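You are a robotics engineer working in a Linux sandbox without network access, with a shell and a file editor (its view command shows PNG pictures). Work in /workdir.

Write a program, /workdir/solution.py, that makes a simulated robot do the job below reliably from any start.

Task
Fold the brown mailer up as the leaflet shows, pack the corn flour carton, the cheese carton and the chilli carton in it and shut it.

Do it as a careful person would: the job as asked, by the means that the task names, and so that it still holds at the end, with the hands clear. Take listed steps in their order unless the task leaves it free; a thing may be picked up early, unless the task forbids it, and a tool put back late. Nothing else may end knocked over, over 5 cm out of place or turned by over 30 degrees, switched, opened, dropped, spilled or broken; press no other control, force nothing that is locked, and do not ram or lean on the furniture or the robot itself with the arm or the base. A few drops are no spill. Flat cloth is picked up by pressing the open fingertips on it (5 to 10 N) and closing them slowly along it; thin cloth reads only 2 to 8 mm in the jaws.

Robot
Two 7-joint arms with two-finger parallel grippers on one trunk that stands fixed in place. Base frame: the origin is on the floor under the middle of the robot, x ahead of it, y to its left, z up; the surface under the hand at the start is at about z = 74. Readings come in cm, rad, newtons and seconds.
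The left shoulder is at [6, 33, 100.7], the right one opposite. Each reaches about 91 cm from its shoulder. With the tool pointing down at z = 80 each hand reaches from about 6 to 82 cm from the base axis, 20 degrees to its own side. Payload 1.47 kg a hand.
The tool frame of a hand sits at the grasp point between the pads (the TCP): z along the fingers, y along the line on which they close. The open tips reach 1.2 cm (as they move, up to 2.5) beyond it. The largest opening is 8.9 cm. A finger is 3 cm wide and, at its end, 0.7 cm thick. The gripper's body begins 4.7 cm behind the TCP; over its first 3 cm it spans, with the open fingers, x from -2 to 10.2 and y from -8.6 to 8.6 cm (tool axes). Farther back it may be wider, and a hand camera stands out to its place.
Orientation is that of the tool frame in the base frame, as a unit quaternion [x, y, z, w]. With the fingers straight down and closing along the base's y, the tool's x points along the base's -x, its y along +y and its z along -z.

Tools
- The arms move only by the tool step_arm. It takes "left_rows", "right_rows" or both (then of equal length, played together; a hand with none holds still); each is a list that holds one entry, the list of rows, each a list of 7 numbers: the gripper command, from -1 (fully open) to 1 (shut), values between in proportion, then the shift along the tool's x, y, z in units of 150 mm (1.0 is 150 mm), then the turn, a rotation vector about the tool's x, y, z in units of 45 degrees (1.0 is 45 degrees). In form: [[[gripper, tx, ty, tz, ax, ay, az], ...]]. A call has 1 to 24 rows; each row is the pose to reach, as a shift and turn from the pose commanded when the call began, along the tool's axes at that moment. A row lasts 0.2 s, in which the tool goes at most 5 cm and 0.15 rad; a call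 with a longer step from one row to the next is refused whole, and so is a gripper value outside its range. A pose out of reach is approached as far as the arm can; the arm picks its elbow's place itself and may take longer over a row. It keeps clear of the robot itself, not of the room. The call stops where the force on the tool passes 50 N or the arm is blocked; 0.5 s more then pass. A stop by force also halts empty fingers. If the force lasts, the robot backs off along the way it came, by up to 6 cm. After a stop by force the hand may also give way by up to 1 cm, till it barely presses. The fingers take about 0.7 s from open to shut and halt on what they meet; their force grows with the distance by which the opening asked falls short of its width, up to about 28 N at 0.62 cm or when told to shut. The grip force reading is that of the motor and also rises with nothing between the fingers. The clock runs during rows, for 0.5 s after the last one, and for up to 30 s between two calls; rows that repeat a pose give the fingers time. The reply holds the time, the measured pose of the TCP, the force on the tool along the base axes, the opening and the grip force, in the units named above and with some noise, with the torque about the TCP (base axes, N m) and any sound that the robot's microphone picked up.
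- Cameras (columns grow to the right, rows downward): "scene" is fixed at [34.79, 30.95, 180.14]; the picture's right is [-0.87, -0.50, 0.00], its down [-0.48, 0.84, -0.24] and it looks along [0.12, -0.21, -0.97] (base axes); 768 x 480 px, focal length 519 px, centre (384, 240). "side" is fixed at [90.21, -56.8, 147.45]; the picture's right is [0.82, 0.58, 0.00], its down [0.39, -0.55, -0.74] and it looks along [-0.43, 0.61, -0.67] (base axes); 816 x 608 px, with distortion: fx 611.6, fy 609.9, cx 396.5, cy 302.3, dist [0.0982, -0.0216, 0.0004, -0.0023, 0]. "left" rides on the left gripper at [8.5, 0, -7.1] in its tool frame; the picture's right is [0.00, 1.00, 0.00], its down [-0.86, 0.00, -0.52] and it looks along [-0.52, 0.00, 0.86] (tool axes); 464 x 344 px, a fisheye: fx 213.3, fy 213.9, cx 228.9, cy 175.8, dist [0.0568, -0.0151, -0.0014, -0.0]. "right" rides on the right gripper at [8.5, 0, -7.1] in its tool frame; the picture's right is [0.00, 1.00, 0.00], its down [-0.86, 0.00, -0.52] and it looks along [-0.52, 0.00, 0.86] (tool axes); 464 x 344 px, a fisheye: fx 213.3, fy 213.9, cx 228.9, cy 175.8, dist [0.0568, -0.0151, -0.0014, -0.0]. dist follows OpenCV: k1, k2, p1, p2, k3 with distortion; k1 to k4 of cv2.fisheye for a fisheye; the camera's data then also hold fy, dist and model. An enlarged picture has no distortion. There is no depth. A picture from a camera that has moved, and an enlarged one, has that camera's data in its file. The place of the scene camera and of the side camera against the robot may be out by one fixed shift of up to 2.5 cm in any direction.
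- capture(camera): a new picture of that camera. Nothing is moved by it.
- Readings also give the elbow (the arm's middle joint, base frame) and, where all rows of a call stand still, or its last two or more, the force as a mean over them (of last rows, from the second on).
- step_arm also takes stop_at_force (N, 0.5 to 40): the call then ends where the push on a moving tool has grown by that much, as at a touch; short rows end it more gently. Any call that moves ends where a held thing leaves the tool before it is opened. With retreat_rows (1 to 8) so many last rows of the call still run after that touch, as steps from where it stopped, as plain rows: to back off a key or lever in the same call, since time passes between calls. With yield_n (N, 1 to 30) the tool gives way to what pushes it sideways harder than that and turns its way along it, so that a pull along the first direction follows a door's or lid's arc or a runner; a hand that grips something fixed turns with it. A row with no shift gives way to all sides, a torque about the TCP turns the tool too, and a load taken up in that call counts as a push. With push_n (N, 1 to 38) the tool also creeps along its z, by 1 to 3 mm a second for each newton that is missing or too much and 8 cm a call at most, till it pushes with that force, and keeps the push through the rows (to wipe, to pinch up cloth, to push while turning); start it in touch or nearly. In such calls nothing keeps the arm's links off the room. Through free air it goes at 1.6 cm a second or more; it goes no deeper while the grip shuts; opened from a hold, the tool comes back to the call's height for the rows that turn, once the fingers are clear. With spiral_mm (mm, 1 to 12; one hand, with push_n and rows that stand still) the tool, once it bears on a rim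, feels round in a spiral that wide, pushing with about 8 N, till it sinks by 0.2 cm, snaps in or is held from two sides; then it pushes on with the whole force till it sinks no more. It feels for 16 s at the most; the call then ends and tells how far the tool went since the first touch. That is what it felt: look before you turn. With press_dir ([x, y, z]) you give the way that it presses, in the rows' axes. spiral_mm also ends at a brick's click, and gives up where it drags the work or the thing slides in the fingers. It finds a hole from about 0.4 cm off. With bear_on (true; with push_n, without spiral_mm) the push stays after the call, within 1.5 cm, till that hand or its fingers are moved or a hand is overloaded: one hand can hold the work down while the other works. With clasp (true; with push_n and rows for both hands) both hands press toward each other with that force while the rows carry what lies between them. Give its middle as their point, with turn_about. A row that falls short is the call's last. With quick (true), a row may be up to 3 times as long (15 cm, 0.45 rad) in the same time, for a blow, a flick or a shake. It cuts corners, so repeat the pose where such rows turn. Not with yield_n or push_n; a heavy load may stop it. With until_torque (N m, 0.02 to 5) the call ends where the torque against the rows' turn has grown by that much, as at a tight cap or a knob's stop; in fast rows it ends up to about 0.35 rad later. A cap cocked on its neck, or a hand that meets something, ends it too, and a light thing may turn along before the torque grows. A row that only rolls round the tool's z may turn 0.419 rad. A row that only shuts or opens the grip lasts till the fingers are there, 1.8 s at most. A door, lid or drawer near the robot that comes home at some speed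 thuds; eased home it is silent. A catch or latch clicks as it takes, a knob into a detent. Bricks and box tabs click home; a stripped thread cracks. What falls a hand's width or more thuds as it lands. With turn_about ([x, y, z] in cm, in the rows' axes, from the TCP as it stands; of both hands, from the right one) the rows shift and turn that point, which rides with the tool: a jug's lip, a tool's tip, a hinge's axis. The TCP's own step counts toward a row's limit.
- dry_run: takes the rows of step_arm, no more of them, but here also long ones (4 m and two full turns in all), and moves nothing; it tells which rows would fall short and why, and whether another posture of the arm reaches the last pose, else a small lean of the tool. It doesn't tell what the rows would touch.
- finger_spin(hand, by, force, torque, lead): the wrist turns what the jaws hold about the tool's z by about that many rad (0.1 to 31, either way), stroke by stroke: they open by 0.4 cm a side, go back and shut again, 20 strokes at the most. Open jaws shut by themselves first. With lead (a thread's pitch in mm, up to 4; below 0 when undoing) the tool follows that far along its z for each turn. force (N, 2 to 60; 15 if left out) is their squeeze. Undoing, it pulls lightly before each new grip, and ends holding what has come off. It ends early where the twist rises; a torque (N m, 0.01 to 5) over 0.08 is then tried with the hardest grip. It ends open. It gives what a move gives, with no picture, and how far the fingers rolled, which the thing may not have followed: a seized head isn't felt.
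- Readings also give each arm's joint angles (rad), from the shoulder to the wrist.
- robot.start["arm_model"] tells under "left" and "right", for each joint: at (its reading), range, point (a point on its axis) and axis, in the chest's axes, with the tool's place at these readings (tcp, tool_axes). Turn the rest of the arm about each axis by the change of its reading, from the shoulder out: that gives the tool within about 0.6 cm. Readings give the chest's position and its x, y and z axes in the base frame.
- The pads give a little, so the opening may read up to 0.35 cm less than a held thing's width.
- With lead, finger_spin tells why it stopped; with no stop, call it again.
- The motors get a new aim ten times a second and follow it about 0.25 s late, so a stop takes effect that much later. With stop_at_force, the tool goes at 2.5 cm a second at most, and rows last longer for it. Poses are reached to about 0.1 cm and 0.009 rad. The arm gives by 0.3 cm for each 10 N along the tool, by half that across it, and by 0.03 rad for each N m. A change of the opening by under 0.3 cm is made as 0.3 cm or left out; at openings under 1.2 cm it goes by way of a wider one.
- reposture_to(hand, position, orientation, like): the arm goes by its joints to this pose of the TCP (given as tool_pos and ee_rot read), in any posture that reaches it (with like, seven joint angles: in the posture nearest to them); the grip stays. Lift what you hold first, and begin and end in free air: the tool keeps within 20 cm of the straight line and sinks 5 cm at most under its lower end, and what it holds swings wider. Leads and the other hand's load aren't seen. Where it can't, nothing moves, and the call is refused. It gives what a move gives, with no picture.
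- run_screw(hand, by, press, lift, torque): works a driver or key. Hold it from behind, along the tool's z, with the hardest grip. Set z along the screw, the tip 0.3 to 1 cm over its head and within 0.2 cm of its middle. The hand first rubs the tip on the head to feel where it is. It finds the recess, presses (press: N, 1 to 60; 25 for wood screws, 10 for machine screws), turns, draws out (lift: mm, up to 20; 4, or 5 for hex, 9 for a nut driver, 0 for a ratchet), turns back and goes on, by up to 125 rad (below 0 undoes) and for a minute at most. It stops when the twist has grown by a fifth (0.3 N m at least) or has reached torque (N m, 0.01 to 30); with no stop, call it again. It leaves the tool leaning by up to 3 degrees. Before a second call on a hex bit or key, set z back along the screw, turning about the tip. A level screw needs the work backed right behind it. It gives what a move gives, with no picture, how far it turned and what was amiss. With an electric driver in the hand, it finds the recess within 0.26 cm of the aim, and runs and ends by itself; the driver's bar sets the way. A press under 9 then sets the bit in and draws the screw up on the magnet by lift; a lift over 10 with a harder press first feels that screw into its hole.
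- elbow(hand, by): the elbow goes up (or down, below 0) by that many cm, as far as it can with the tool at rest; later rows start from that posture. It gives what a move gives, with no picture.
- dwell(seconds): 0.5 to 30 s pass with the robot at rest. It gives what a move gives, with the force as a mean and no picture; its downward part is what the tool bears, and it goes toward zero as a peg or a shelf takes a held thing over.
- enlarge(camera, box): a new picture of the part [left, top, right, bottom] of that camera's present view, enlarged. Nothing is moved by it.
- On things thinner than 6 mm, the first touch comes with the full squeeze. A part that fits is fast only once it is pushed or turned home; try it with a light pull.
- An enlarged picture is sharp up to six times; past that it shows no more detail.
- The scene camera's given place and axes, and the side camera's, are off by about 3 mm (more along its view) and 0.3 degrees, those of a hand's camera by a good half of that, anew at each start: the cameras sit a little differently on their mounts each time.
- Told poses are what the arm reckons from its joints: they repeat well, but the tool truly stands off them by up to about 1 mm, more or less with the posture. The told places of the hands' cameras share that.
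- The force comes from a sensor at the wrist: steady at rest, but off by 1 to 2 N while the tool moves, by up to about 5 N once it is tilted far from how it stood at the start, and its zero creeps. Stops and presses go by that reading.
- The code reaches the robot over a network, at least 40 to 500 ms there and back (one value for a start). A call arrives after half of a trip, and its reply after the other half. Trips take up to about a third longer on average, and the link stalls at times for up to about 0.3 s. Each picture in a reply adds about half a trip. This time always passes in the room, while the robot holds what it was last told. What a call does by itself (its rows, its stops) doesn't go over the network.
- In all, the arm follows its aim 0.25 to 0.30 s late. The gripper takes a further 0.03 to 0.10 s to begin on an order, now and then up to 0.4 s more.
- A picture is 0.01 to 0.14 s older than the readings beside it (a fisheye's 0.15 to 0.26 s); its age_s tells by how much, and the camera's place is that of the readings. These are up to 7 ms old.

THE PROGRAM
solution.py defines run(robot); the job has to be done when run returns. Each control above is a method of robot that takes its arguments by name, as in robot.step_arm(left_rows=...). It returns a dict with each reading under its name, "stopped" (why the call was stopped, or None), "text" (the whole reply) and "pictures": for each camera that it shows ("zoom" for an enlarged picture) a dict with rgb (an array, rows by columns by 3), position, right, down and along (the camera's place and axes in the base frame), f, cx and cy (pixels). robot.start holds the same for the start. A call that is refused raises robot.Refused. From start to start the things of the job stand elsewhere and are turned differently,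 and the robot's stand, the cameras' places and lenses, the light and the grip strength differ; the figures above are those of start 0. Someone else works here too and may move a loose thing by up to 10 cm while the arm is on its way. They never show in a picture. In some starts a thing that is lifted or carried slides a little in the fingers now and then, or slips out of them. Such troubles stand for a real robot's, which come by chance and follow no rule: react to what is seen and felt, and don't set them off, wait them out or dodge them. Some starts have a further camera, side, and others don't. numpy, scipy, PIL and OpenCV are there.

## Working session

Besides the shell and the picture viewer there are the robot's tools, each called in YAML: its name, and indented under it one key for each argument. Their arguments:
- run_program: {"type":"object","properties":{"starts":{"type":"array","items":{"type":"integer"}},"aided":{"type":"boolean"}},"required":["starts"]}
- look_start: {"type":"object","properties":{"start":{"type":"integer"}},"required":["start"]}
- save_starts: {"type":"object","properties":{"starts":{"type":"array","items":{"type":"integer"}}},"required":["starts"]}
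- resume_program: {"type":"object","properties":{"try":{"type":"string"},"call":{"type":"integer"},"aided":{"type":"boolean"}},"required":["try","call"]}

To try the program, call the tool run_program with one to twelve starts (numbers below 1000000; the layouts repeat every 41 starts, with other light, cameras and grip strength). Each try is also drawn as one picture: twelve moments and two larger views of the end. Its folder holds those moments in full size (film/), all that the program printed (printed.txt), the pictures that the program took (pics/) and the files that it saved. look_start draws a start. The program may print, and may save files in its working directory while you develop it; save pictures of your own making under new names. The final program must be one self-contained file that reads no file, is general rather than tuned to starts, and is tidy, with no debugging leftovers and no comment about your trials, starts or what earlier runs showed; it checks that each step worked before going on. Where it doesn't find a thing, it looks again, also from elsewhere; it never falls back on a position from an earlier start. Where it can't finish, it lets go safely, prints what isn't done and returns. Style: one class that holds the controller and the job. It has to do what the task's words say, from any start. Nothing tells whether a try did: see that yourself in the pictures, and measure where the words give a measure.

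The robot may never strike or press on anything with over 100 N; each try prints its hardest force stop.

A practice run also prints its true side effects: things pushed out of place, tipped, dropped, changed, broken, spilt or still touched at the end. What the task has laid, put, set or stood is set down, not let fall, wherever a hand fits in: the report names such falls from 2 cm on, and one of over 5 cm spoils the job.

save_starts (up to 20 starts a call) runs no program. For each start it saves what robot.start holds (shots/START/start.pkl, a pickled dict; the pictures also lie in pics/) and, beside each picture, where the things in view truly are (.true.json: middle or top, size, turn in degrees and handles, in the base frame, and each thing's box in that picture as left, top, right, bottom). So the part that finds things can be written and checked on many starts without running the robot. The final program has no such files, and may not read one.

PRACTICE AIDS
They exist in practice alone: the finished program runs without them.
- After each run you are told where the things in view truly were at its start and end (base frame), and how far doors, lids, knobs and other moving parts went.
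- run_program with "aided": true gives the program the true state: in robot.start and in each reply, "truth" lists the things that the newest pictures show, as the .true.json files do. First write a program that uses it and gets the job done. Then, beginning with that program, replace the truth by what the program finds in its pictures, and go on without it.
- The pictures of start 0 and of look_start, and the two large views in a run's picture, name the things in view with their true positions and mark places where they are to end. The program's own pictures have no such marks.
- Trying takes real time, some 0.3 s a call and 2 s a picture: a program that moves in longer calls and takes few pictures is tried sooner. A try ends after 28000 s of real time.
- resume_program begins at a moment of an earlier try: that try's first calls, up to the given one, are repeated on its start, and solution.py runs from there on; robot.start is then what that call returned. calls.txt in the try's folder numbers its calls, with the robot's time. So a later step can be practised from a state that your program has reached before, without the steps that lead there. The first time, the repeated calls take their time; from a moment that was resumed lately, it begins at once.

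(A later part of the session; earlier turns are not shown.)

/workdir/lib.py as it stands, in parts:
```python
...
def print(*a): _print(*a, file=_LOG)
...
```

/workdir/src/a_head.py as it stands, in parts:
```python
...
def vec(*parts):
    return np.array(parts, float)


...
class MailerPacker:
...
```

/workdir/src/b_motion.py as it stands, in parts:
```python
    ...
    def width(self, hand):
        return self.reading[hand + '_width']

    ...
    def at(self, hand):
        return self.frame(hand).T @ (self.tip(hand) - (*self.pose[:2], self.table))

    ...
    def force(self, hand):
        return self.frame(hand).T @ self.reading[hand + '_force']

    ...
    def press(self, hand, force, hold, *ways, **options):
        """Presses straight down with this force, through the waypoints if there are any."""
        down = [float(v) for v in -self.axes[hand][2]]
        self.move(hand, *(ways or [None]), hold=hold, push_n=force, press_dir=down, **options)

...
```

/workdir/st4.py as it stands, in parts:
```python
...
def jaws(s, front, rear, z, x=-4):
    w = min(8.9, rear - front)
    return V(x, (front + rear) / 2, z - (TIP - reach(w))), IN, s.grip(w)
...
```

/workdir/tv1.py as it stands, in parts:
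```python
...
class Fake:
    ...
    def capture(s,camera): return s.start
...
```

```bash
cd /workdir; grep -n "def settle" -A22 src/*.py | cut -d- -f3- ; grep -n "def locate" -A40 src/c_vision.py src/d_job.py | cut -d- -f3-; sed -n 245,273p runs/099_start37/calls.txt; cat b.py
```

```text
src/b_motion.py:107:    def settle(self, hand, force):
        """Lowers the hand gently until it bears with this force."""
        for _ in range(6):
            height = self.tip(hand)[2]
            self.press(hand, force, 6)
            if height - self.tip(hand)[2] < 0.25:
                return

    def stand_by(self, hand):
        """Takes the hand beside the mailer, where its camera overlooks it, and the arm to its usual posture."""
        post = vec(26, -3, 22), self.ACROSS, 0
        self.move(hand, post, hold=1)
        if self.untwist(hand):
            self.move(hand, post, hold=1)
        elif self.drift(hand)[:3].max() > 0.15:
            self.reposture(hand, self.tcp[hand], self.axes[hand])

    def drift(self, hand):
        return abs(vec(*self.reading[hand + '_joint angles']) - self.POSTURE)

    def reposture(self, hand, tcp, axes):
        try:
            self.reading = self.robot.reposture_to(hand=hand, position=tcp.tolist(), like=self.POSTURE,
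src/d_job.py:38:    def locate(self, *hands):
        """Looks at the mailer and updates its pose and the angles of the panels that are free to swing."""
        def build(values):
            return self.mailer_faces({**self.angles, **dict(zip(self.loose, values))})

        def fit_from(pose):
            return self.fit(build, [*pose, *(self.angles[name] for name in self.loose)],
                            [2, 2, 6, *self.loose.values()], 'card', views, (20, 14, 14, 9, 6, 4, 3))

        views = self.views = [self.view(hand) for hand in hands]
        values, share = fit_from(self.pose)
        if share < 0.65:
            guess, _ = self.search(self.mailer_faces(self.angles), 'card', views, self.pose, (14, 14, 42), (2, 2, 6))
            values, share = max((values, share), fit_from(guess), key=lambda found: found[1])
        if share < 0.4:
            raise RuntimeError('the mailer was lost from sight')
        self.pose = values[:3]
        self.angles.update(zip(self.loose, values[3:]))

    def shows_instead(self, angles):
        """Whether the last look shows card where it would only be if panels had these angles."""
        found = []
        for view in self.views:
            feared, hoped = (self.silhouette(view, self.mailer_faces({**self.angles, **change}), self.pose)
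                             for change in (angles, {}))
            telling = (cv2.erode(feared, np.ones((3, 3))) > cv2.dilate(hoped, np.ones((7, 7)))) & view['lit']
            found.extend(self.tint(view, 'card')[telling])
        return len(found) > 30 and np.mean(found) > 0.5

    def expect(self, angles, doubt=None):
        """Notes the angles that panels should now have; with a doubt, the next looks measure them."""
        self.angles.update(angles)
        for name in angles:
            self.loose.pop(name, None)
            if doubt:
                self.loose[name] = doubt

    # ---------------------------------------------------------------- cartons

    def pick(self, name, stretch=False):
        """Grips the carton across its width and returns the hand; to stretch, it leans toward the robot."""
245 489.5 s step_arm
246 490.5 s step_arm
247 490.6 s capture
248 493.1 s step_arm
249 495.1 s step_arm
250 497.1 s step_arm
251 499.1 s step_arm
252 501.6 s step_arm
253 504.2 s step_arm
254 506.3 s step_arm
255 508.3 s step_arm
256 510.3 s step_arm
257 512.3 s step_arm
258 515.0 s step_arm
259 515.0 s capture
260 517.4 s step_arm
261 519.4 s step_arm
262 521.4 s step_arm
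263 523.4 s step_arm
264 525.0 s step_arm
265 525.9 s step_arm
266 527.7 s step_arm
267 527.8 s capture
268 529.1 s step_arm
269 531.5 s step_arm
270 532.7 s reposture_to
271 534.9 s step_arm
272 535.9 s reposture_to
273 537.5 s step_arm
#!/usr/bin/env python3
"""b.py final | b.py [from=TRY:STEP] [last=N] [v=a,b] [film=a,b] [snap=1,2] [cams=side,scene] [extra=file]"""
import sys, pickle, base64, glob, ast
src = ''.join(open(f'/workdir/src/{n}.py').read() for n in ('a_head', 'b_motion', 'c_vision', 'd_job'))
if sys.argv[1:] == ['final']: src += open('/workdir/src/z_run.py').read()
else:
    o = dict(a.split('=') for a in sys.argv[1:]); call, first, state = 0, 0, ''
    if 'from' in o:
        t, k = o['from'].split(':'); d = glob.glob(f'/workdir/runs/{t}*')[0]; first = int(k)
        call, st = pickle.load(open(f'{d}/state{k}.pkl', 'rb')); state = base64.b64encode(pickle.dumps(st)).decode(); print('resume', d.split('/')[-1], call)
    L = lambda k, d='': [x for x in o.get(k, d).split(',') if x]
    src += f"CALL={call}; FIRST={first}; LAST={o.get('last')}; STATE={state!r}; VERBOSE={L('v')}; FILM={L('film')}; SNAP={[int(x) for x in L('snap')]}; CAMS={L('cams','side')}\n" + open('/workdir/dev.py').read()
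    if 'extra' in o: src += open(o['extra']).read()
ast.parse(src); open('/workdir/solution.py', 'w').write(src)
```

```bash
cd /workdir; python3 -c "
from PIL import Image
fs=['291_right','304_left','312_left','326_left','338_left','348_left']
W=Image.new('RGB',(464*3,344*2))
for i,f in enumerate(fs):
    W.paste(Image.open(f'runs/099_start37/pics/{f}.png').convert('RGB'),((i%3)*464,(i//3)*344))
W.save('v/s37.png')
"; cat dev.py; cat mkstate.py
```

```text
import pickle, base64, sys, traceback, time
np.set_printoptions(precision=1, suppress=True, linewidth=200)
_LOG = open('log.txt', 'w', buffering=1)
_print = print
def print(*a): _print(*a, file=_LOG)
def _ab(n): return ''.join(w[0] for w in n.split()).upper()
def corner(s, hand):
    m = s.robot.start['arm_model'][hand] if 'arm_model' in s.robot.start else None
    if m is None: return abs(s.reading[hand + '_elbow'][1]) + 6
    q = s.reading[hand + '_joint angles']; R = np.eye(3); t = np.zeros(3)
    for k in range(4):
        p = np.array(m['point'][k]); r = Rotation.from_rotvec(np.array(m['axis'][k]) * (q[k] - m['at'][k])).as_matrix(); t = t + R @ (p - r @ p); R = R @ r
    return abs((R @ (np.array(m['point'][4]) + 34.25 * np.array(m['axis'][4]) * np.sign(np.dot(np.subtract(m['point'][3], m['point'][4]), m['axis'][4]))) + t)[1])
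class Spy:
    def __init__(s, robot, base): s.r = robot; s.n = base; s.T = {}; s.start = robot.start; s.Refused = robot.Refused; s.fresh = {}; s.t = 0
    def __getattr__(s, k):
        f = getattr(s.r, k)
        def call(**kw):
            r = f(**kw); s.n += 1; s.t = r.get('time_s', s.t)
            if k == 'capture':
                for t in r.get('truth') or []:
                    n = t['name'].replace('brown mailer ', ''); s.T[n] = s.fresh[n] = t
            return r
        return call
class Dev(MailerPacker):
    STATE = ('clicks', 'pose', 'angles', 'loose', 'edge', 'cartons', 'grey', 'jaws', 'table', 'picked_at')
    def truth(s):
        f = s.robot.fresh; s.robot.fresh = {}; m = s.robot.T.get('brown mailer')
        if not m: return ''
        return f"M{m['centre'][0]},{m['centre'][1]},{m['yaw']:.0f}" + (f" tilt{m['tilt']}" if m['tilt'] else '') + ' ' + ' '.join(f"{_ab(n)}={t['now']:.0f}" for n, t in sorted(f.items()) if 'now' in t and abs(t['now']) > 2.4)
    def snap(s, tag):
        s.robot.fresh = {}
        for c in CAMS:
            if c in s.robot.start['pictures'] or c == 'scene': s.robot.capture(camera=c)
        print(f'  [{tag} #{s.robot.n}]', s.truth())
    def play(s, ways, *a, **o):
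        fr = sys._getframe(1)
        while fr.f_code.co_name in ('move', 'shift', 'set_jaws', 'stand_by', 'press', 'settle', 'wrapped'): fr = fr.f_back
        who = f'{fr.f_code.co_name}:{fr.f_lineno}'; step = s.robot.step_arm; notes = []
        def logged(**kw):
            r = step(**kw)
            notes.extend(l[:90] for l in r['text'].split('\n') if not l.startswith(('left_', 'right_', 'chest', 'time_s', 'left joints', 'right joints', 'stopped', 'stops so far', 'hardest press')))
            if r['stopped'] and 'changed by' not in r['stopped']: notes.append('HELD-LEFT' if 'held thing' in r['stopped'] else r['stopped'][8:110])
            return r
        s.robot.step_arm = logged
        goal = {h: p[-1] for h, p in s.interpolate(ways, 20).items()}
        try: return super().play(ways, *a, **o)
        finally:
            del s.robot.step_arm
            for h, (p, R, w) in goal.items():
                Rm = Rotation.from_quat(s.reading[h + '_ee_rot']).as_matrix(); d = np.linalg.norm(p - s.TIP * R[:, 2] - s.reading[h + '_tool_pos']); an = math.degrees(Rotation.from_matrix(R.T @ Rm).magnitude())
                if 'push_n' not in o and 'stop_at_force' not in o and (d > (1.7 if fr.f_code.co_name in ('let_up', 'seat_tabs', 'spread_sides', 'roll_in', 'start_front_crease', 'slide_aside') else .9) or an > 4): notes.append(f'SHORT {h} {d:.1f}cm {an:.0f}deg j{np.array(s.reading[h + "_joint angles"])}')
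            if s.pose is not None:
                line = f"   #{s.robot.n} {who} " + ' '.join(f"{h[0]}:{s.at(h)} F{s.force(h)} w{s.width(h)}" for h in s.HANDS if h in ways or np.linalg.norm(s.force(h)) > 3)
                far = {h: corner(s, h) for h in ways}
                if far.get('left', 0) > 62: notes.append(f"ELBOW {far['left']:.0f}")
                _FULL.write(line + ' ' + str(notes or '') + ' | ' + ' '.join(f"{h[0]}{far[h]:.0f}{np.array(s.reading[h + '_joint angles'])}" for h in ways) + '\n')
                if notes or fr.f_code.co_name in VERBOSE: print(line, notes or '')
            elif notes: print(who, notes)
            if fr.f_code.co_name in FILM: s.snap(who)
    def fit(s, *a, **k):
        r = super().fit(*a, **k); s.last = r; return r
    def locate(s, *hands, **k):
        s.robot.fresh = {}; before = dict(pose=s.pose.copy(), angles=dict(s.angles), loose=dict(s.loose), grey=s.grey)
        try: return super().locate(*hands, **k)
        finally:
            m = s.robot.T.get('brown mailer'); e = ''
            if m: e = f"err {s.pose[0] - m['centre'][0]:.1f},{s.pose[1] - m['centre'][1]:.1f},{wrap(s.pose[2] - m['yaw']):.0f}"
            pickle.dump(dict(before, truth=dict(s.robot.fresh), views=[{k: v[k] for k in v if k not in ('lit', 'hue', 'strength')} for v in s.views], hands=hands), open(f'loc{s.robot.n:04d}.pkl', 'wb'))
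            print(f"  loc#{s.robot.n} {e or s.pose} sh{s.last[1]:.2f}", ' '.join(f'{_ab(n)}~{s.angles[n]:.0f}' for n in s.loose), '|', s.truth())
    def shows_instead(s, angles):
        found = []
        for view in s.views:
            feared, hoped = (s.silhouette(view, s.mailer_faces({**s.angles, **change}), s.pose) for change in (angles, {}))
            found.extend(s.tint(view, 'card')[(cv2.erode(feared, np.ones((3, 3))) > cv2.dilate(hoped, np.ones((7, 7)))) & view['lit']])
        r = super().shows_instead(angles); print(f'     instead {_ab(list(angles)[0])} n={len(found)} m={np.mean(found or [0]):.2f}', r); return r
    def untwist(s, hand):
        j = np.array(s.reading[hand + '_joint angles']); r = super().untwist(hand)
        if r: print('  UNTWIST', hand, j, np.array(s.reading[hand + '_joint angles']))
        return r
    def reposture(s, hand, *a):
        j = np.array(s.reading[hand + '_joint angles']); n = s.robot.n; super().reposture(hand, *a)
        _FULL.write(f"   #{s.robot.n} REPOSTURE {hand} {j} -> {np.array(s.reading[hand + '_joint angles'])}\n")
        if s.robot.n == n: print('  REPOSTURE REFUSED', hand, j)
    def find_in_box(s, hand, name):
        x = super().find_in_box(hand, name); t = s.robot.T.get(name + ' carton'); m = s.robot.T['brown mailer'] if t else None
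        q = t and rot(Z, -m['yaw']) @ (np.array(t['centre']) - m['centre'])
        print(f"  inbox {name[:4]} {x if x is None else round(x * s.SIDE[hand], 1)}", f"true({q[0]:.1f},{q[1]:.1f},z{t['centre'][2]},{wrap(t['yaw'] - m['yaw'] - 90, 180):.0f})" if t else '')
        return x
    def find_carton(s, name, *a, **k):
        ok = super().find_carton(name, *a, **k); t = s.robot.T.get(name + ' carton'); q = s.cartons.get(name)
        bad = t and q is not None and (np.hypot(q[0] - t['centre'][0], q[1] - t['centre'][1]) > .7 or abs(wrap(q[2] - t['yaw'], 180)) > 5)
        if not ok or bad or 'carton' in VERBOSE or sys._getframe(1).f_code.co_name == 'find_in_box': print('  carton', name, ok, q, t and (t['centre'], t['yaw']))
        return ok
def run(robot):
    global _FULL
    _FULL = open('full.txt', 'w', buffering=1)
    s = Dev(Spy(robot, CALL)); t0 = time.time()
    if STATE: s.__dict__.update(pickle.loads(base64.b64decode(STATE)))
    for k, (name, step) in list(enumerate(s.steps()))[FIRST:LAST]:
        pickle.dump((s.robot.n, {n: s.__dict__[n] for n in s.STATE if n in s.__dict__}), open(f'state{k}.pkl', 'wb'))
        print(f'{k} {name} #{s.robot.n} t={s.robot.t:.0f} real={time.time() - t0:.0f}')
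        try: step()
        except Exception as e:
            print('FAILED', repr(e)[:300], '' if isinstance(e, RuntimeError) else traceback.format_exc()); s.snap('fail'); s.let_go(); return
        if k == 0: print('  edge', s.edge, s.pose, s.cartons)
        if k in SNAP: s.snap('end')
    print(f'DONE #{s.robot.n} t={s.robot.t:.0f} real={time.time() - t0:.0f}')
import pickle, sys, numpy as np
d, step, call, x, y, yaw = sys.argv[1], int(sys.argv[2]), int(sys.argv[3]), *map(float, sys.argv[4:7])
_, st = pickle.load(open(f'runs/086_start3/state{step}.pkl', 'rb'))
st['pose'] = np.array([x, y, yaw]); st['grey'] = {}
pickle.dump((call, st), open(f'runs/{d}/state{step}.pkl', 'wb'))
```

View /workdir/v/s37.png

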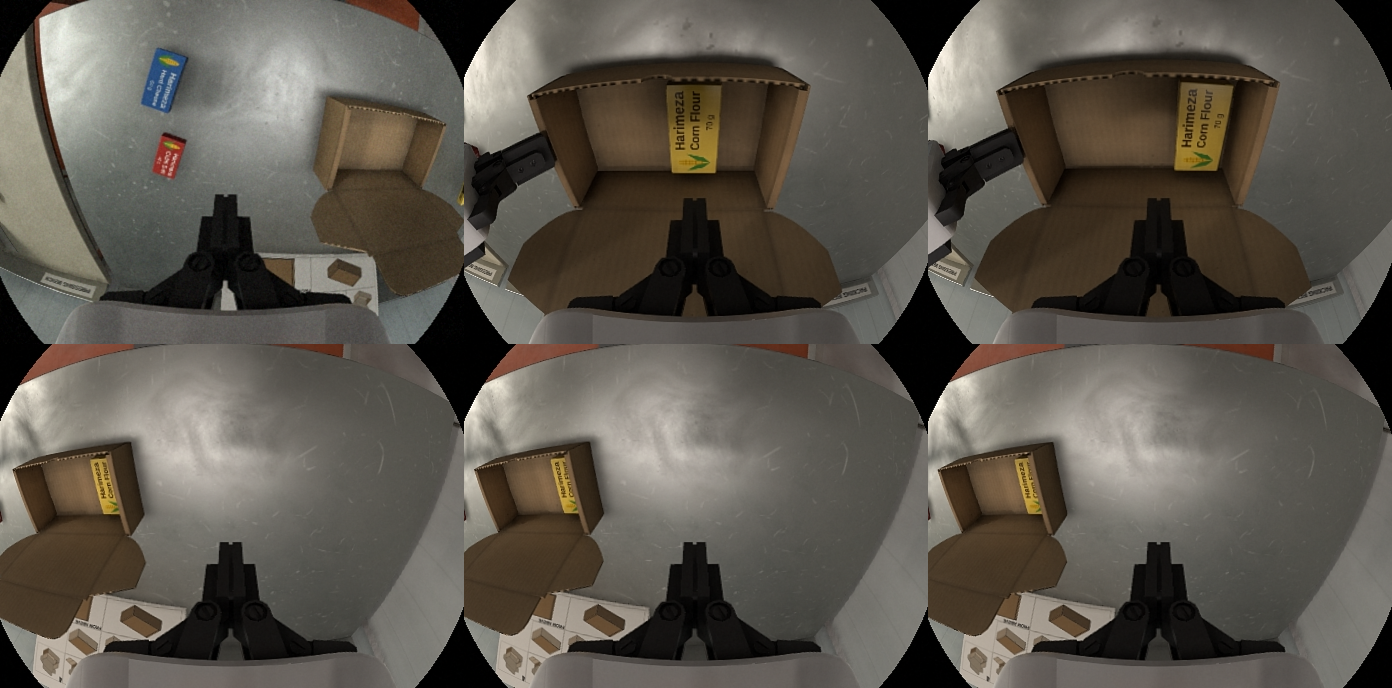

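```bash
cd /workdir; cp solution.py bak/solution_099.py; sed -n 1,200p src/b_motion.py; cat src/a_head.py | sed -n 1,140p
```

```text
    # ---------------------------------------------------------------- moving

    def sync(self, hand):
        self.tcp[hand] = np.array(self.reading[hand + '_tool_pos'], float)
        self.axes[hand] = Rotation.from_quat(self.reading[hand + '_ee_rot']).as_matrix()

    def tip(self, hand):
        return self.tcp[hand] + self.TIP * self.axes[hand][:, 2]

    def width(self, hand):
        return self.reading[hand + '_width']

    @staticmethod
    def complete(way):
        """A waypoint is a place, or (place, attitude, opening) with None for what stays as it is."""
        return (*way, None, None)[:3] if isinstance(way, tuple) else (way, None, None)

    def interpolate(self, ways, speed):
        """Each hand's poses, a row apart, through waypoints that the hands pass together.

        Below the height of the box's walls, a hand sinks by at most a centimetre a row. A half turn
        leads the camera round the inner side, as the wrist cannot pass the outer one.
        """
        poses = {hand: [(self.tip(hand), self.axes[hand], self.jaws[hand])] for hand in ways}
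        for stage in zip(*ways.values()):
            legs, count = {}, 1
            for hand, way in zip(ways, stage):
                now = poses[hand][-1]
                goal = [old if new is None else new for old, new in zip(now, self.complete(way))]
                turn = Rotation.from_matrix(now[1].T @ goal[1]).as_rotvec()
                midway = now[1] @ Rotation.from_rotvec(turn / 2).as_matrix()
                if abs(turn[2]) > 2.4 and midway[1, 0] * self.SIDE[hand] < 0:
                    turn *= 1 - 2 * math.pi / np.linalg.norm(turn)
                legs[hand] = now, goal[0] - now[0], turn, goal[2] - now[2]
                count = max(count, np.linalg.norm(legs[hand][1]) / (0.2 * speed), np.linalg.norm(turn) / 0.13)
            share = 0
            while share < 1 - 1e-6:
                gentle = [(max(now[0][2] + share * shift[2] - self.table - 8, 0) + 1) / -shift[2]
                          for now, shift, _, _ in legs.values() if shift[2] < 0]
                share += min(1 - share, 1 / math.ceil(count - 1e-6), *gentle)
                for hand, ((place, axes, opening), shift, turn, widen) in legs.items():
                    poses[hand].append((place + share * shift, axes @ Rotation.from_rotvec(share * turn).as_matrix(),
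                                        opening + share * widen))
        return {hand: path[1:] for hand, path in poses.items()}

    def row(self, hand, place, axes, opening):
        shift = self.axes[hand].T @ (place - self.TIP * axes[:, 2] - self.tcp[hand]) / 15
        turn = Rotation.from_matrix(self.axes[hand].T @ axes).as_rotvec() / (math.pi / 4)
        return [float(v) for v in (np.clip(1 - 2 * opening / self.OPEN, -1, 1), *shift, *turn)]

    def play(self, ways, speed=20, hold=0, **options):
        """Moves the hands through waypoints in the base frame. Returns whether a touch ended the move."""
        paths = {hand: path + path[-1:] * hold for hand, path in self.interpolate(ways, speed).items()}
        while any(paths.values()):
            rows = {hand + '_rows': [[self.row(hand, *pose) for pose in path[:24]]] for hand, path in paths.items()}
            self.reading = self.robot.step_arm(**rows, **options)
            self.clicks += self.reading['text'].count('click')
            stop = self.reading['stopped']
            done = re.search(r'row (\d+)', stop or '')
            done = max(1, int(done.group(1))) if done else 24
            for hand, path in paths.items():
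                place, self.axes[hand], self.jaws[hand] = path[:done][-1]
                self.tcp[hand] = place - self.TIP * self.axes[hand][:, 2]
                give = 0.3 + 0.05 * np.linalg.norm(self.reading[hand + '_force'])
                if stop or 'push_n' in options or np.linalg.norm(self.tcp[hand] - self.reading[hand + '_tool_pos']) > give:
                    self.sync(hand)
            if stop and 'held thing' not in stop:
                if 'stop_at_force' in options:
                    return True
                raise RuntimeError(stop)
            rest = {hand: path[done:] or path[-1:] * bool(stop) for hand, path in paths.items()}
            paths = self.interpolate(rest, 21)
        return False

    def frame(self, hand):
        return rot(Z, self.pose[2]) * (self.SIDE[hand], 1, 1)

    def move(self, hand, *ways, **options):
        """As play, for one hand in its own view of the mailer's frame."""
        frame, origin = self.frame(hand), vec(*self.pose[:2], self.table)
        return self.play({hand: [(None if place is None else origin + frame @ place,
                                  None if axes is None else frame @ axes * (1, self.SIDE[hand], 1), opening)
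                                 for place, axes, opening in map(self.complete, ways)]}, **options)

    def at(self, hand):
        return self.frame(hand).T @ (self.tip(hand) - (*self.pose[:2], self.table))

    def attitude(self, hand):
        return self.frame(hand).T @ self.axes[hand] * (1, self.SIDE[hand], 1)

    def force(self, hand):
        return self.frame(hand).T @ self.reading[hand + '_force']

    def shift(self, hand, *steps, **options):
        """Moves on from where the hand truly is, by one step after another."""
        self.sync(hand)
        return self.move(hand, *(self.at(hand) + np.cumsum(steps, 0)), **options)

    def set_jaws(self, hand, *openings, hold=3):
        self.play({hand: [(None, None, opening) for opening in openings]}, hold=hold)

    def press(self, hand, force, hold, *ways, **options):
        """Presses straight down with this force, through the waypoints if there are any."""
        down = [float(v) for v in -self.axes[hand][2]]
        self.move(hand, *(ways or [None]), hold=hold, push_n=force, press_dir=down, **options)

    def settle(self, hand, force):
        """Lowers the hand gently until it bears with this force."""
        for _ in range(6):
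            height = self.tip(hand)[2]
            self.press(hand, force, 6)
            if height - self.tip(hand)[2] < 0.25:
                return

    def stand_by(self, hand):
        """Takes the hand beside the mailer, where its camera overlooks it, and the arm to its usual posture."""
        post = vec(26, -3, 22), self.ACROSS, 0
        self.move(hand, post, hold=1)
        if self.untwist(hand):
            self.move(hand, post, hold=1)
        elif self.drift(hand)[:3].max() > 0.15:
            self.reposture(hand, self.tcp[hand], self.axes[hand])

    def drift(self, hand):
        return abs(vec(*self.reading[hand + '_joint angles']) - self.POSTURE)

    def reposture(self, hand, tcp, axes):
        try:
            self.reading = self.robot.reposture_to(hand=hand, position=tcp.tolist(), like=self.POSTURE,
                                                   orientation=Rotation.from_matrix(axes).as_quat().tolist())
        except self.robot.Refused:
            return
        self.sync(hand)

    def lower_elbow(self, hand):
        """Swings the elbow outward, so that the shoulder stays within its range when the wrist comes close."""
        self.reading = self.robot.elbow(hand=hand, by=min(-0.5, self.table + 34 - self.reading[hand + '_elbow'][2]))

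    def untwist(self, hand):
        """Unwinds an arm whose joints have strayed far; the tool swings wide then, so it goes high up first."""
        if self.drift(hand).max() < 1.3:
            return False
        high = vec(38, -30 * self.SIDE[hand], self.table + 41)
        self.play({hand: [high]})
        self.reposture(hand, high - 6 * Z, self.upright(hand))
        return True

    def shortening(self, opening):
        """How far the fingertips draw back from their shut place at this opening."""
        return 5.46 - 5.48 * math.sqrt(1 - ((opening / 2 - 4.45) / 5.48 + 0.64) ** 2)

    def far_pad(self, opening, depth, aside=0.0):
        """A point on the pad of the finger at +y, this far back from its end, in the tool's axes."""
        return vec(aside, opening / 2, -self.shortening(opening) - depth)

    def bear_on(self, hand, x, y, axes, opening, force=22):
        """Sets the fingertips on the card and leaves them pressing it down."""
        half = opening / 2 + 0.65
        lowest = min((axes @ vec(a, b, -self.shortening(opening)))[2] for a in (-1.5, 1.5) for b in (-half, half))
        self.move(hand, (vec(x, y, 13), axes, opening), vec(x, y, 0.8 - lowest))
        self.press(hand, force, 10, bear_on=True)
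        if self.force(hand)[2] < force / 2 or self.at(hand)[2] + lowest > 1:
            raise RuntimeError('the mailer could not be held down')

"""Folds a roll-end mailer from its flat blank, packs three cartons in it and shuts it.

Lengths are in cm and angles in degrees. The mailer's frame has its origin under the middle of the
base panel, X to the right and Y toward the lid. Each hand works in that frame as seen from its own
side (mirrored for the left hand), so one routine serves both sides. A hand's place is that of its
shut fingertips.
"""
import math
import re

import cv2
import numpy as np
from scipy.spatial.transform import Rotation

X, Y, Z = np.eye(3)


def vec(*parts):
    return np.array(parts, float)


def rot(axis, degrees):
    return Rotation.from_rotvec(np.asarray(axis, float) * math.radians(degrees)).as_matrix()


def ramp(at, places, values):
    return float(np.interp(at, places, values))


def wrap(degrees, period=360):
    return (degrees + period / 2) % period - period / 2


class MailerPacker:
    HANDS = ('left', 'right')
    SIDE = {'left': -1, 'right': 1}
    OTHER = {'left': 'right', 'right': 'left'}

    # The arms: the gripper, its two upright attitudes in the mailer's frame, and the left shoulder.
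    TIP = 2.5
    OPEN = 8.9
    ACROSS = np.column_stack([-Y, -X, -Z])  # camera toward the robot, jaws close along X
    ALONG = np.column_stack([-X, Y, -Z])  # camera inward, jaws close along Y
    SHOULDER = vec(6, 33)
    POSTURE = [1.25, -0.6, -0.85, 2.25, -0.45, 1.3, -2.55]  # elbow up and a little outward

    # The blank: each panel's parent, a point and the axis of its crease, and its outline.
    # Outlines of the middle panels are right halves; the side panels come once for each side.
    HALF_CARD = 0.15
    MIDDLE_PANELS = {
        'base': (None, (0, 0), X, [(10.82, -6.4), (10.82, 6.4)]),
        'front': ('base', (0, -6.4), -X, [(10.55, -12.85), (10.55, -6.4)]),
        'back': ('base', (0, 6.4), X, [(10.55, 6.4), (10.55, 12.92)]),
        'lid': ('back', (0, 12.92), X, [(9.68, 12.92), (9.68, 25.35)]),
        'tuck': ('lid', (0, 25.35), X, [(9.1, 25.35), (9.1, 28.85), (8.8, 30), (8, 30.85), (6.8, 31.15)]),
    }
    SIDE_PANELS = {
        'front ear': ('front', 10.5, [(10.5, -6.65), (16.45, -6.65), (16.45, -11), (14.1, -12.4), (10.5, -12.65)]),
        'back ear': ('back', 10.5, [(10.5, 6.65), (16.45, 6.65), (16.45, 11), (14.1, 12.4), (10.5, 12.65)]),
        'outer': ('base', 10.82, [(10.82, -6.52), (17.33, -6.52), (17.33, 6.52), (10.82, 6.52)]),
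        'top': ('outer', 17.33, [(17.33, -6.1), (18.01, -6.1), (18.01, 6.1), (17.33, 6.1)]),
        'inner': ('top', 18.01, [(18.01, -6.1), (24.35, -5.8), (24.35, 5.8), (18.01, 6.1)]),
        'wing': ('lid', 9.68, [(9.68, 13.15), (11.5, 13.7), (13.35, 15.5), (15.15, 18.3), (15.15, 22.7), (9.68, 24.65)]),
    }

    BLANK_MIDDLE = vec(0, 7.7, 0)  # the centre of the smallest circle round the blank

    # A carton is gripped toward one end and with the hand leaning, which keeps the hand off the open lid.
    OFF_MIDDLE = 0.8
    LEAN = 8
    CARTONS = {'corn flour': (10, 5, 2), 'cheese': (8.5, 4.5, 1.8), 'chilli': (7, 4, 1.8)}
    # Hue and its tolerance in the log-chroma plane, and the strength that counts as none and as full.
    COLOURS = {'card': (54, 15, 0.03, 0.26), 'corn flour': (82, 16, 0.2, 0.5),
               'cheese': (226, 28, 0.05, 0.25), 'chilli': (0, 15, 0.08, 0.35)}

    def __init__(self, robot):
        self.robot = robot
        self.reading = robot.start
        self.tcp, self.axes, self.jaws, self.grey = {}, {}, {}, {}
        for hand in self.HANDS:
            self.sync(hand)
            self.jaws[hand] = self.reading[hand + '_width']
        self.panels = self.cut_blank()
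        self.angles = dict.fromkeys(self.panels, 0.0)
        self.loose = {}
        self.table = 74.0
        self.edge = None
        self.pose = None
        self.cartons = {}
        self.picked_at = None
        self.views = []
        self.clicks = 0
```

```bash
cd /workdir; cat src/a_head.py src/b_motion.py src/c_vision.py src/d_job.py > solution.py; cat >> solution.py <<'E'

def run(robot):
    np.set_printoptions(precision=2, suppress=True)
    s = MailerPacker(robot); s.pose = vec(46.5, -6.1, -86); h = 'left'; s.jaws['left'] = 0
    def show(t): print(t, s.at(h), s.force(h), s.reading['left_torque'], s.reading['stopped'], np.array(s.reading['left_joint angles']), s.reading['right_force'], s.width('right'))
    show('start')
    for k in range(6):
        s.press(h, 10, 6); show(k)
        if k in (0, 5): print([l for l in s.reading['text'].split('\n') if not l.startswith(('left_', 'right_', 'chest'))])
    robot.capture(camera='right'); robot.capture(camera='left'); robot.capture(camera='scene')
E
```

```text
(no output)
```

resume_program:
  try: "099_start37"
  call: 281

```text
start 37: the program ran to its end; ended at 561 s after 9 calls; force stops 0; side effects: tb cheese is still touched; picture: runs/100_start37/film.png
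truly, at the start (base frame, cm): brown mailer middle [45.6, 1.9, 74.1], turned -93.0 degrees; corn flour carton middle [53.4, 30.9, 75.0], turned -159.0 degrees; brown mailer inside top [46.0, 1.9, 74.3], turned -93.0 degrees; cheese carton middle [39.7, -37.8, 74.9], turned -43.0 degrees; chilli carton middle [30.9, -22.0, 74.9], turned 14.0 degrees; brown mailer right inner wall middle [44.5, -19.3, 74.1], turned to 0.0 degrees (shut 90.0, open 0.0); brown mailer right wall top middle [44.7, -15.7, 74.1], turned to 0.0 degrees (shut 90.0, open 0.0); brown mailer right outer wall middle [44.9, -12.2, 74.1], turned to 0.0 degrees (shut 90.0, open 0.0); brown mailer right back ear middle [54.4, -11.9, 74.1], turned to 0.0 degrees (shut 90.0, open 0.0); brown mailer left outer wall middle [46.4, 16.0, 74.1], turned to 0.0 degrees (shut 90.0, open 0.0); brown mailer left wall top middle [46.6, 19.6, 74.1], turned to 0.0 degrees (shut 90.0, open 0.0); brown mailer left front ear middle [36.8, 15.8, 74.1], turned to -0.0 degrees (shut 90.0, open 0.0); brown mailer left inner wall middle [46.8, 23.1, 74.1], turned to 0.0 degrees (shut 90.0, open 0.0); brown mailer left back ear middle [55.9, 14.8, 74.1], turned to 0.0 degrees (shut 90.0, open 0.0); brown mailer right lid wing middle [64.2, -11.2, 74.1], turned to 0.0 degrees (shut 90.0, open 0.0); brown mailer right front ear middle [35.4, -10.9, 74.1], turned to -0.0 degrees (shut 90.0, open 0.0)
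truly, at the end (base frame, cm): brown mailer middle [46.2, -4.5, 74.1], turned -87.0 degrees; corn flour carton middle [46.1, 2.1, 75.3], turned -178.0 degrees; brown mailer inside top [46.6, -4.5, 74.3], turned -87.0 degrees; cheese carton middle [39.2, -39.2, 78.1], turned -20.0 degrees; chilli carton middle [51.3, -39.0, 74.9], turned -20.0 degrees; brown mailer left outer wall middle [45.7, 6.3, 77.4], turned to 89.6 degrees (shut 90.0, open 0.0); brown mailer left inner wall middle [45.8, 5.6, 77.4], turned to 87.8 degrees (shut 90.0, open 0.0); brown mailer left front ear middle [42.2, 5.8, 77.3], turned to 89.6 degrees (shut 90.0, open 0.0); brown mailer left wall top middle [45.7, 6.0, 80.6], turned to 91.6 degrees (shut 90.0, open 0.0); brown mailer left back ear middle [49.3, 6.2, 77.3], turned to 89.6 degrees (shut 90.0, open 0.0); brown mailer left lid wing middle [52.3, 7.9, 87.0], turned to -0.5 degrees (shut 90.0, open 0.0); brown mailer front wall middle [39.8, -4.8, 77.4], turned to 89.4 degrees (shut 90.0, open 0.0); brown mailer back wall middle [52.7, -4.2, 77.4], turned to 89.4 degrees (shut 90.0, open 0.0); brown mailer lid middle [52.9, -4.2, 86.9], turned to -1.0 degrees (shut 90.0, open 0.0); brown mailer right inner wall middle [46.7, -14.6, 77.5], turned to 90.1 degrees (shut 90.0, open 0.0); brown mailer right front ear middle [43.2, -15.2, 77.3], turned to 89.6 degrees (shut 90.0, open 0.0)
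truly, parts that move: brown mailer right inner wall turns from 90 (shut) to 0 (open) degrees: 0 at the start, -0.1 to 108.8 on the way, 90.1 at the end; brown mailer right wall top turns from 90 (shut) to 0 (open) degrees: 0 at the start, 0 to 94.5 on the way, 89.3 at the end; brown mailer right outer wall turns from 90 (shut) to 0 (open) degrees: 0 at the start, 0 to 95.1 on the way, 89.6 at the end; brown mailer right back ear turns from 90 (shut) to 0 (open) degrees: 0 at the start, -4.8 to 153.7 on the way, 89.6 at the end; brown mailer left outer wall turns from 90 (shut) to 0 (open) degrees: 0 at the start, 0 to 90.4 on the way, 89.6 at the end; brown mailer left wall top turns from 90 (shut) to 0 (open) degrees: 0 at the start, -0.1 to 99.3 on the way, 91.6 at the end; brown mailer left front ear turns from 90 (shut) to 0 (open) degrees: -0 at the start, -6.1 to 167.5 on the way, 89.6 at the end; brown mailer left inner wall turns from 90 (shut) to 0 (open) degrees: 0 at the start, 0 to 109.1 on the way, 87.8 at the end
start [13.08 -1.07  7.69] [-0.83  0.34  1.4 ] [0.23, 0.06, -0.06] None [ 2.   -0.9  -1.79  2.54 -0.37  0.26 -2.71] [0.2, -0.4, -0.9] 4.51
0 [13.03 -1.19  6.17] [-0.53  0.36  1.4 ] [0.21, 0.04, -0.02] None [ 2.04 -0.91 -1.85  2.55 -0.38  0.22 -2.72] [0.1, -0.5, -0.9] 4.51
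['time_s: 550.6', "left joints allow a turn about the tool's z of: [0.873, -6.283]"]
1 [13.06 -1.16  4.42] [-0.83  0.34  1.3 ] [0.22, 0.06, -0.06] None [ 2.09 -0.93 -1.92  2.54 -0.4   0.18 -2.74] [0.1, -0.5, -1.0] 4.51
2 [13.03 -1.06  2.73] [-0.73  0.35  1.4 ] [0.22, 0.06, -0.06] None [ 2.13 -0.95 -1.98  2.52 -0.42  0.15 -2.75] [0.2, -0.4, -0.8] 4.51
3 [13.03 -1.09  0.85] [-0.93  0.34  1.3 ] [0.23, 0.06, -0.06] None [ 2.18 -0.98 -2.05  2.51 -0.44  0.11 -2.77] [0.3, -0.5, -0.9] 4.51
4 [13.05 -1.13  0.32] [ 1.   -1.43  9.3 ] [0.22, 0.09, -0.06] None [ 2.19 -0.98 -2.06  2.51 -0.45  0.1  -2.77] [0.1, -0.6, -1.1] 4.51
5 [13.05 -1.13  0.32] [ 1.   -1.33  9.3 ] [0.23, 0.08, -0.05] None [ 2.19 -0.98 -2.06  2.51 -0.45  0.1  -2.77] [0.0, -0.5, -0.7] 4.51
['time_s: 560.8', "left joints allow a turn about the tool's z of: [0.873, -6.283]"]
```

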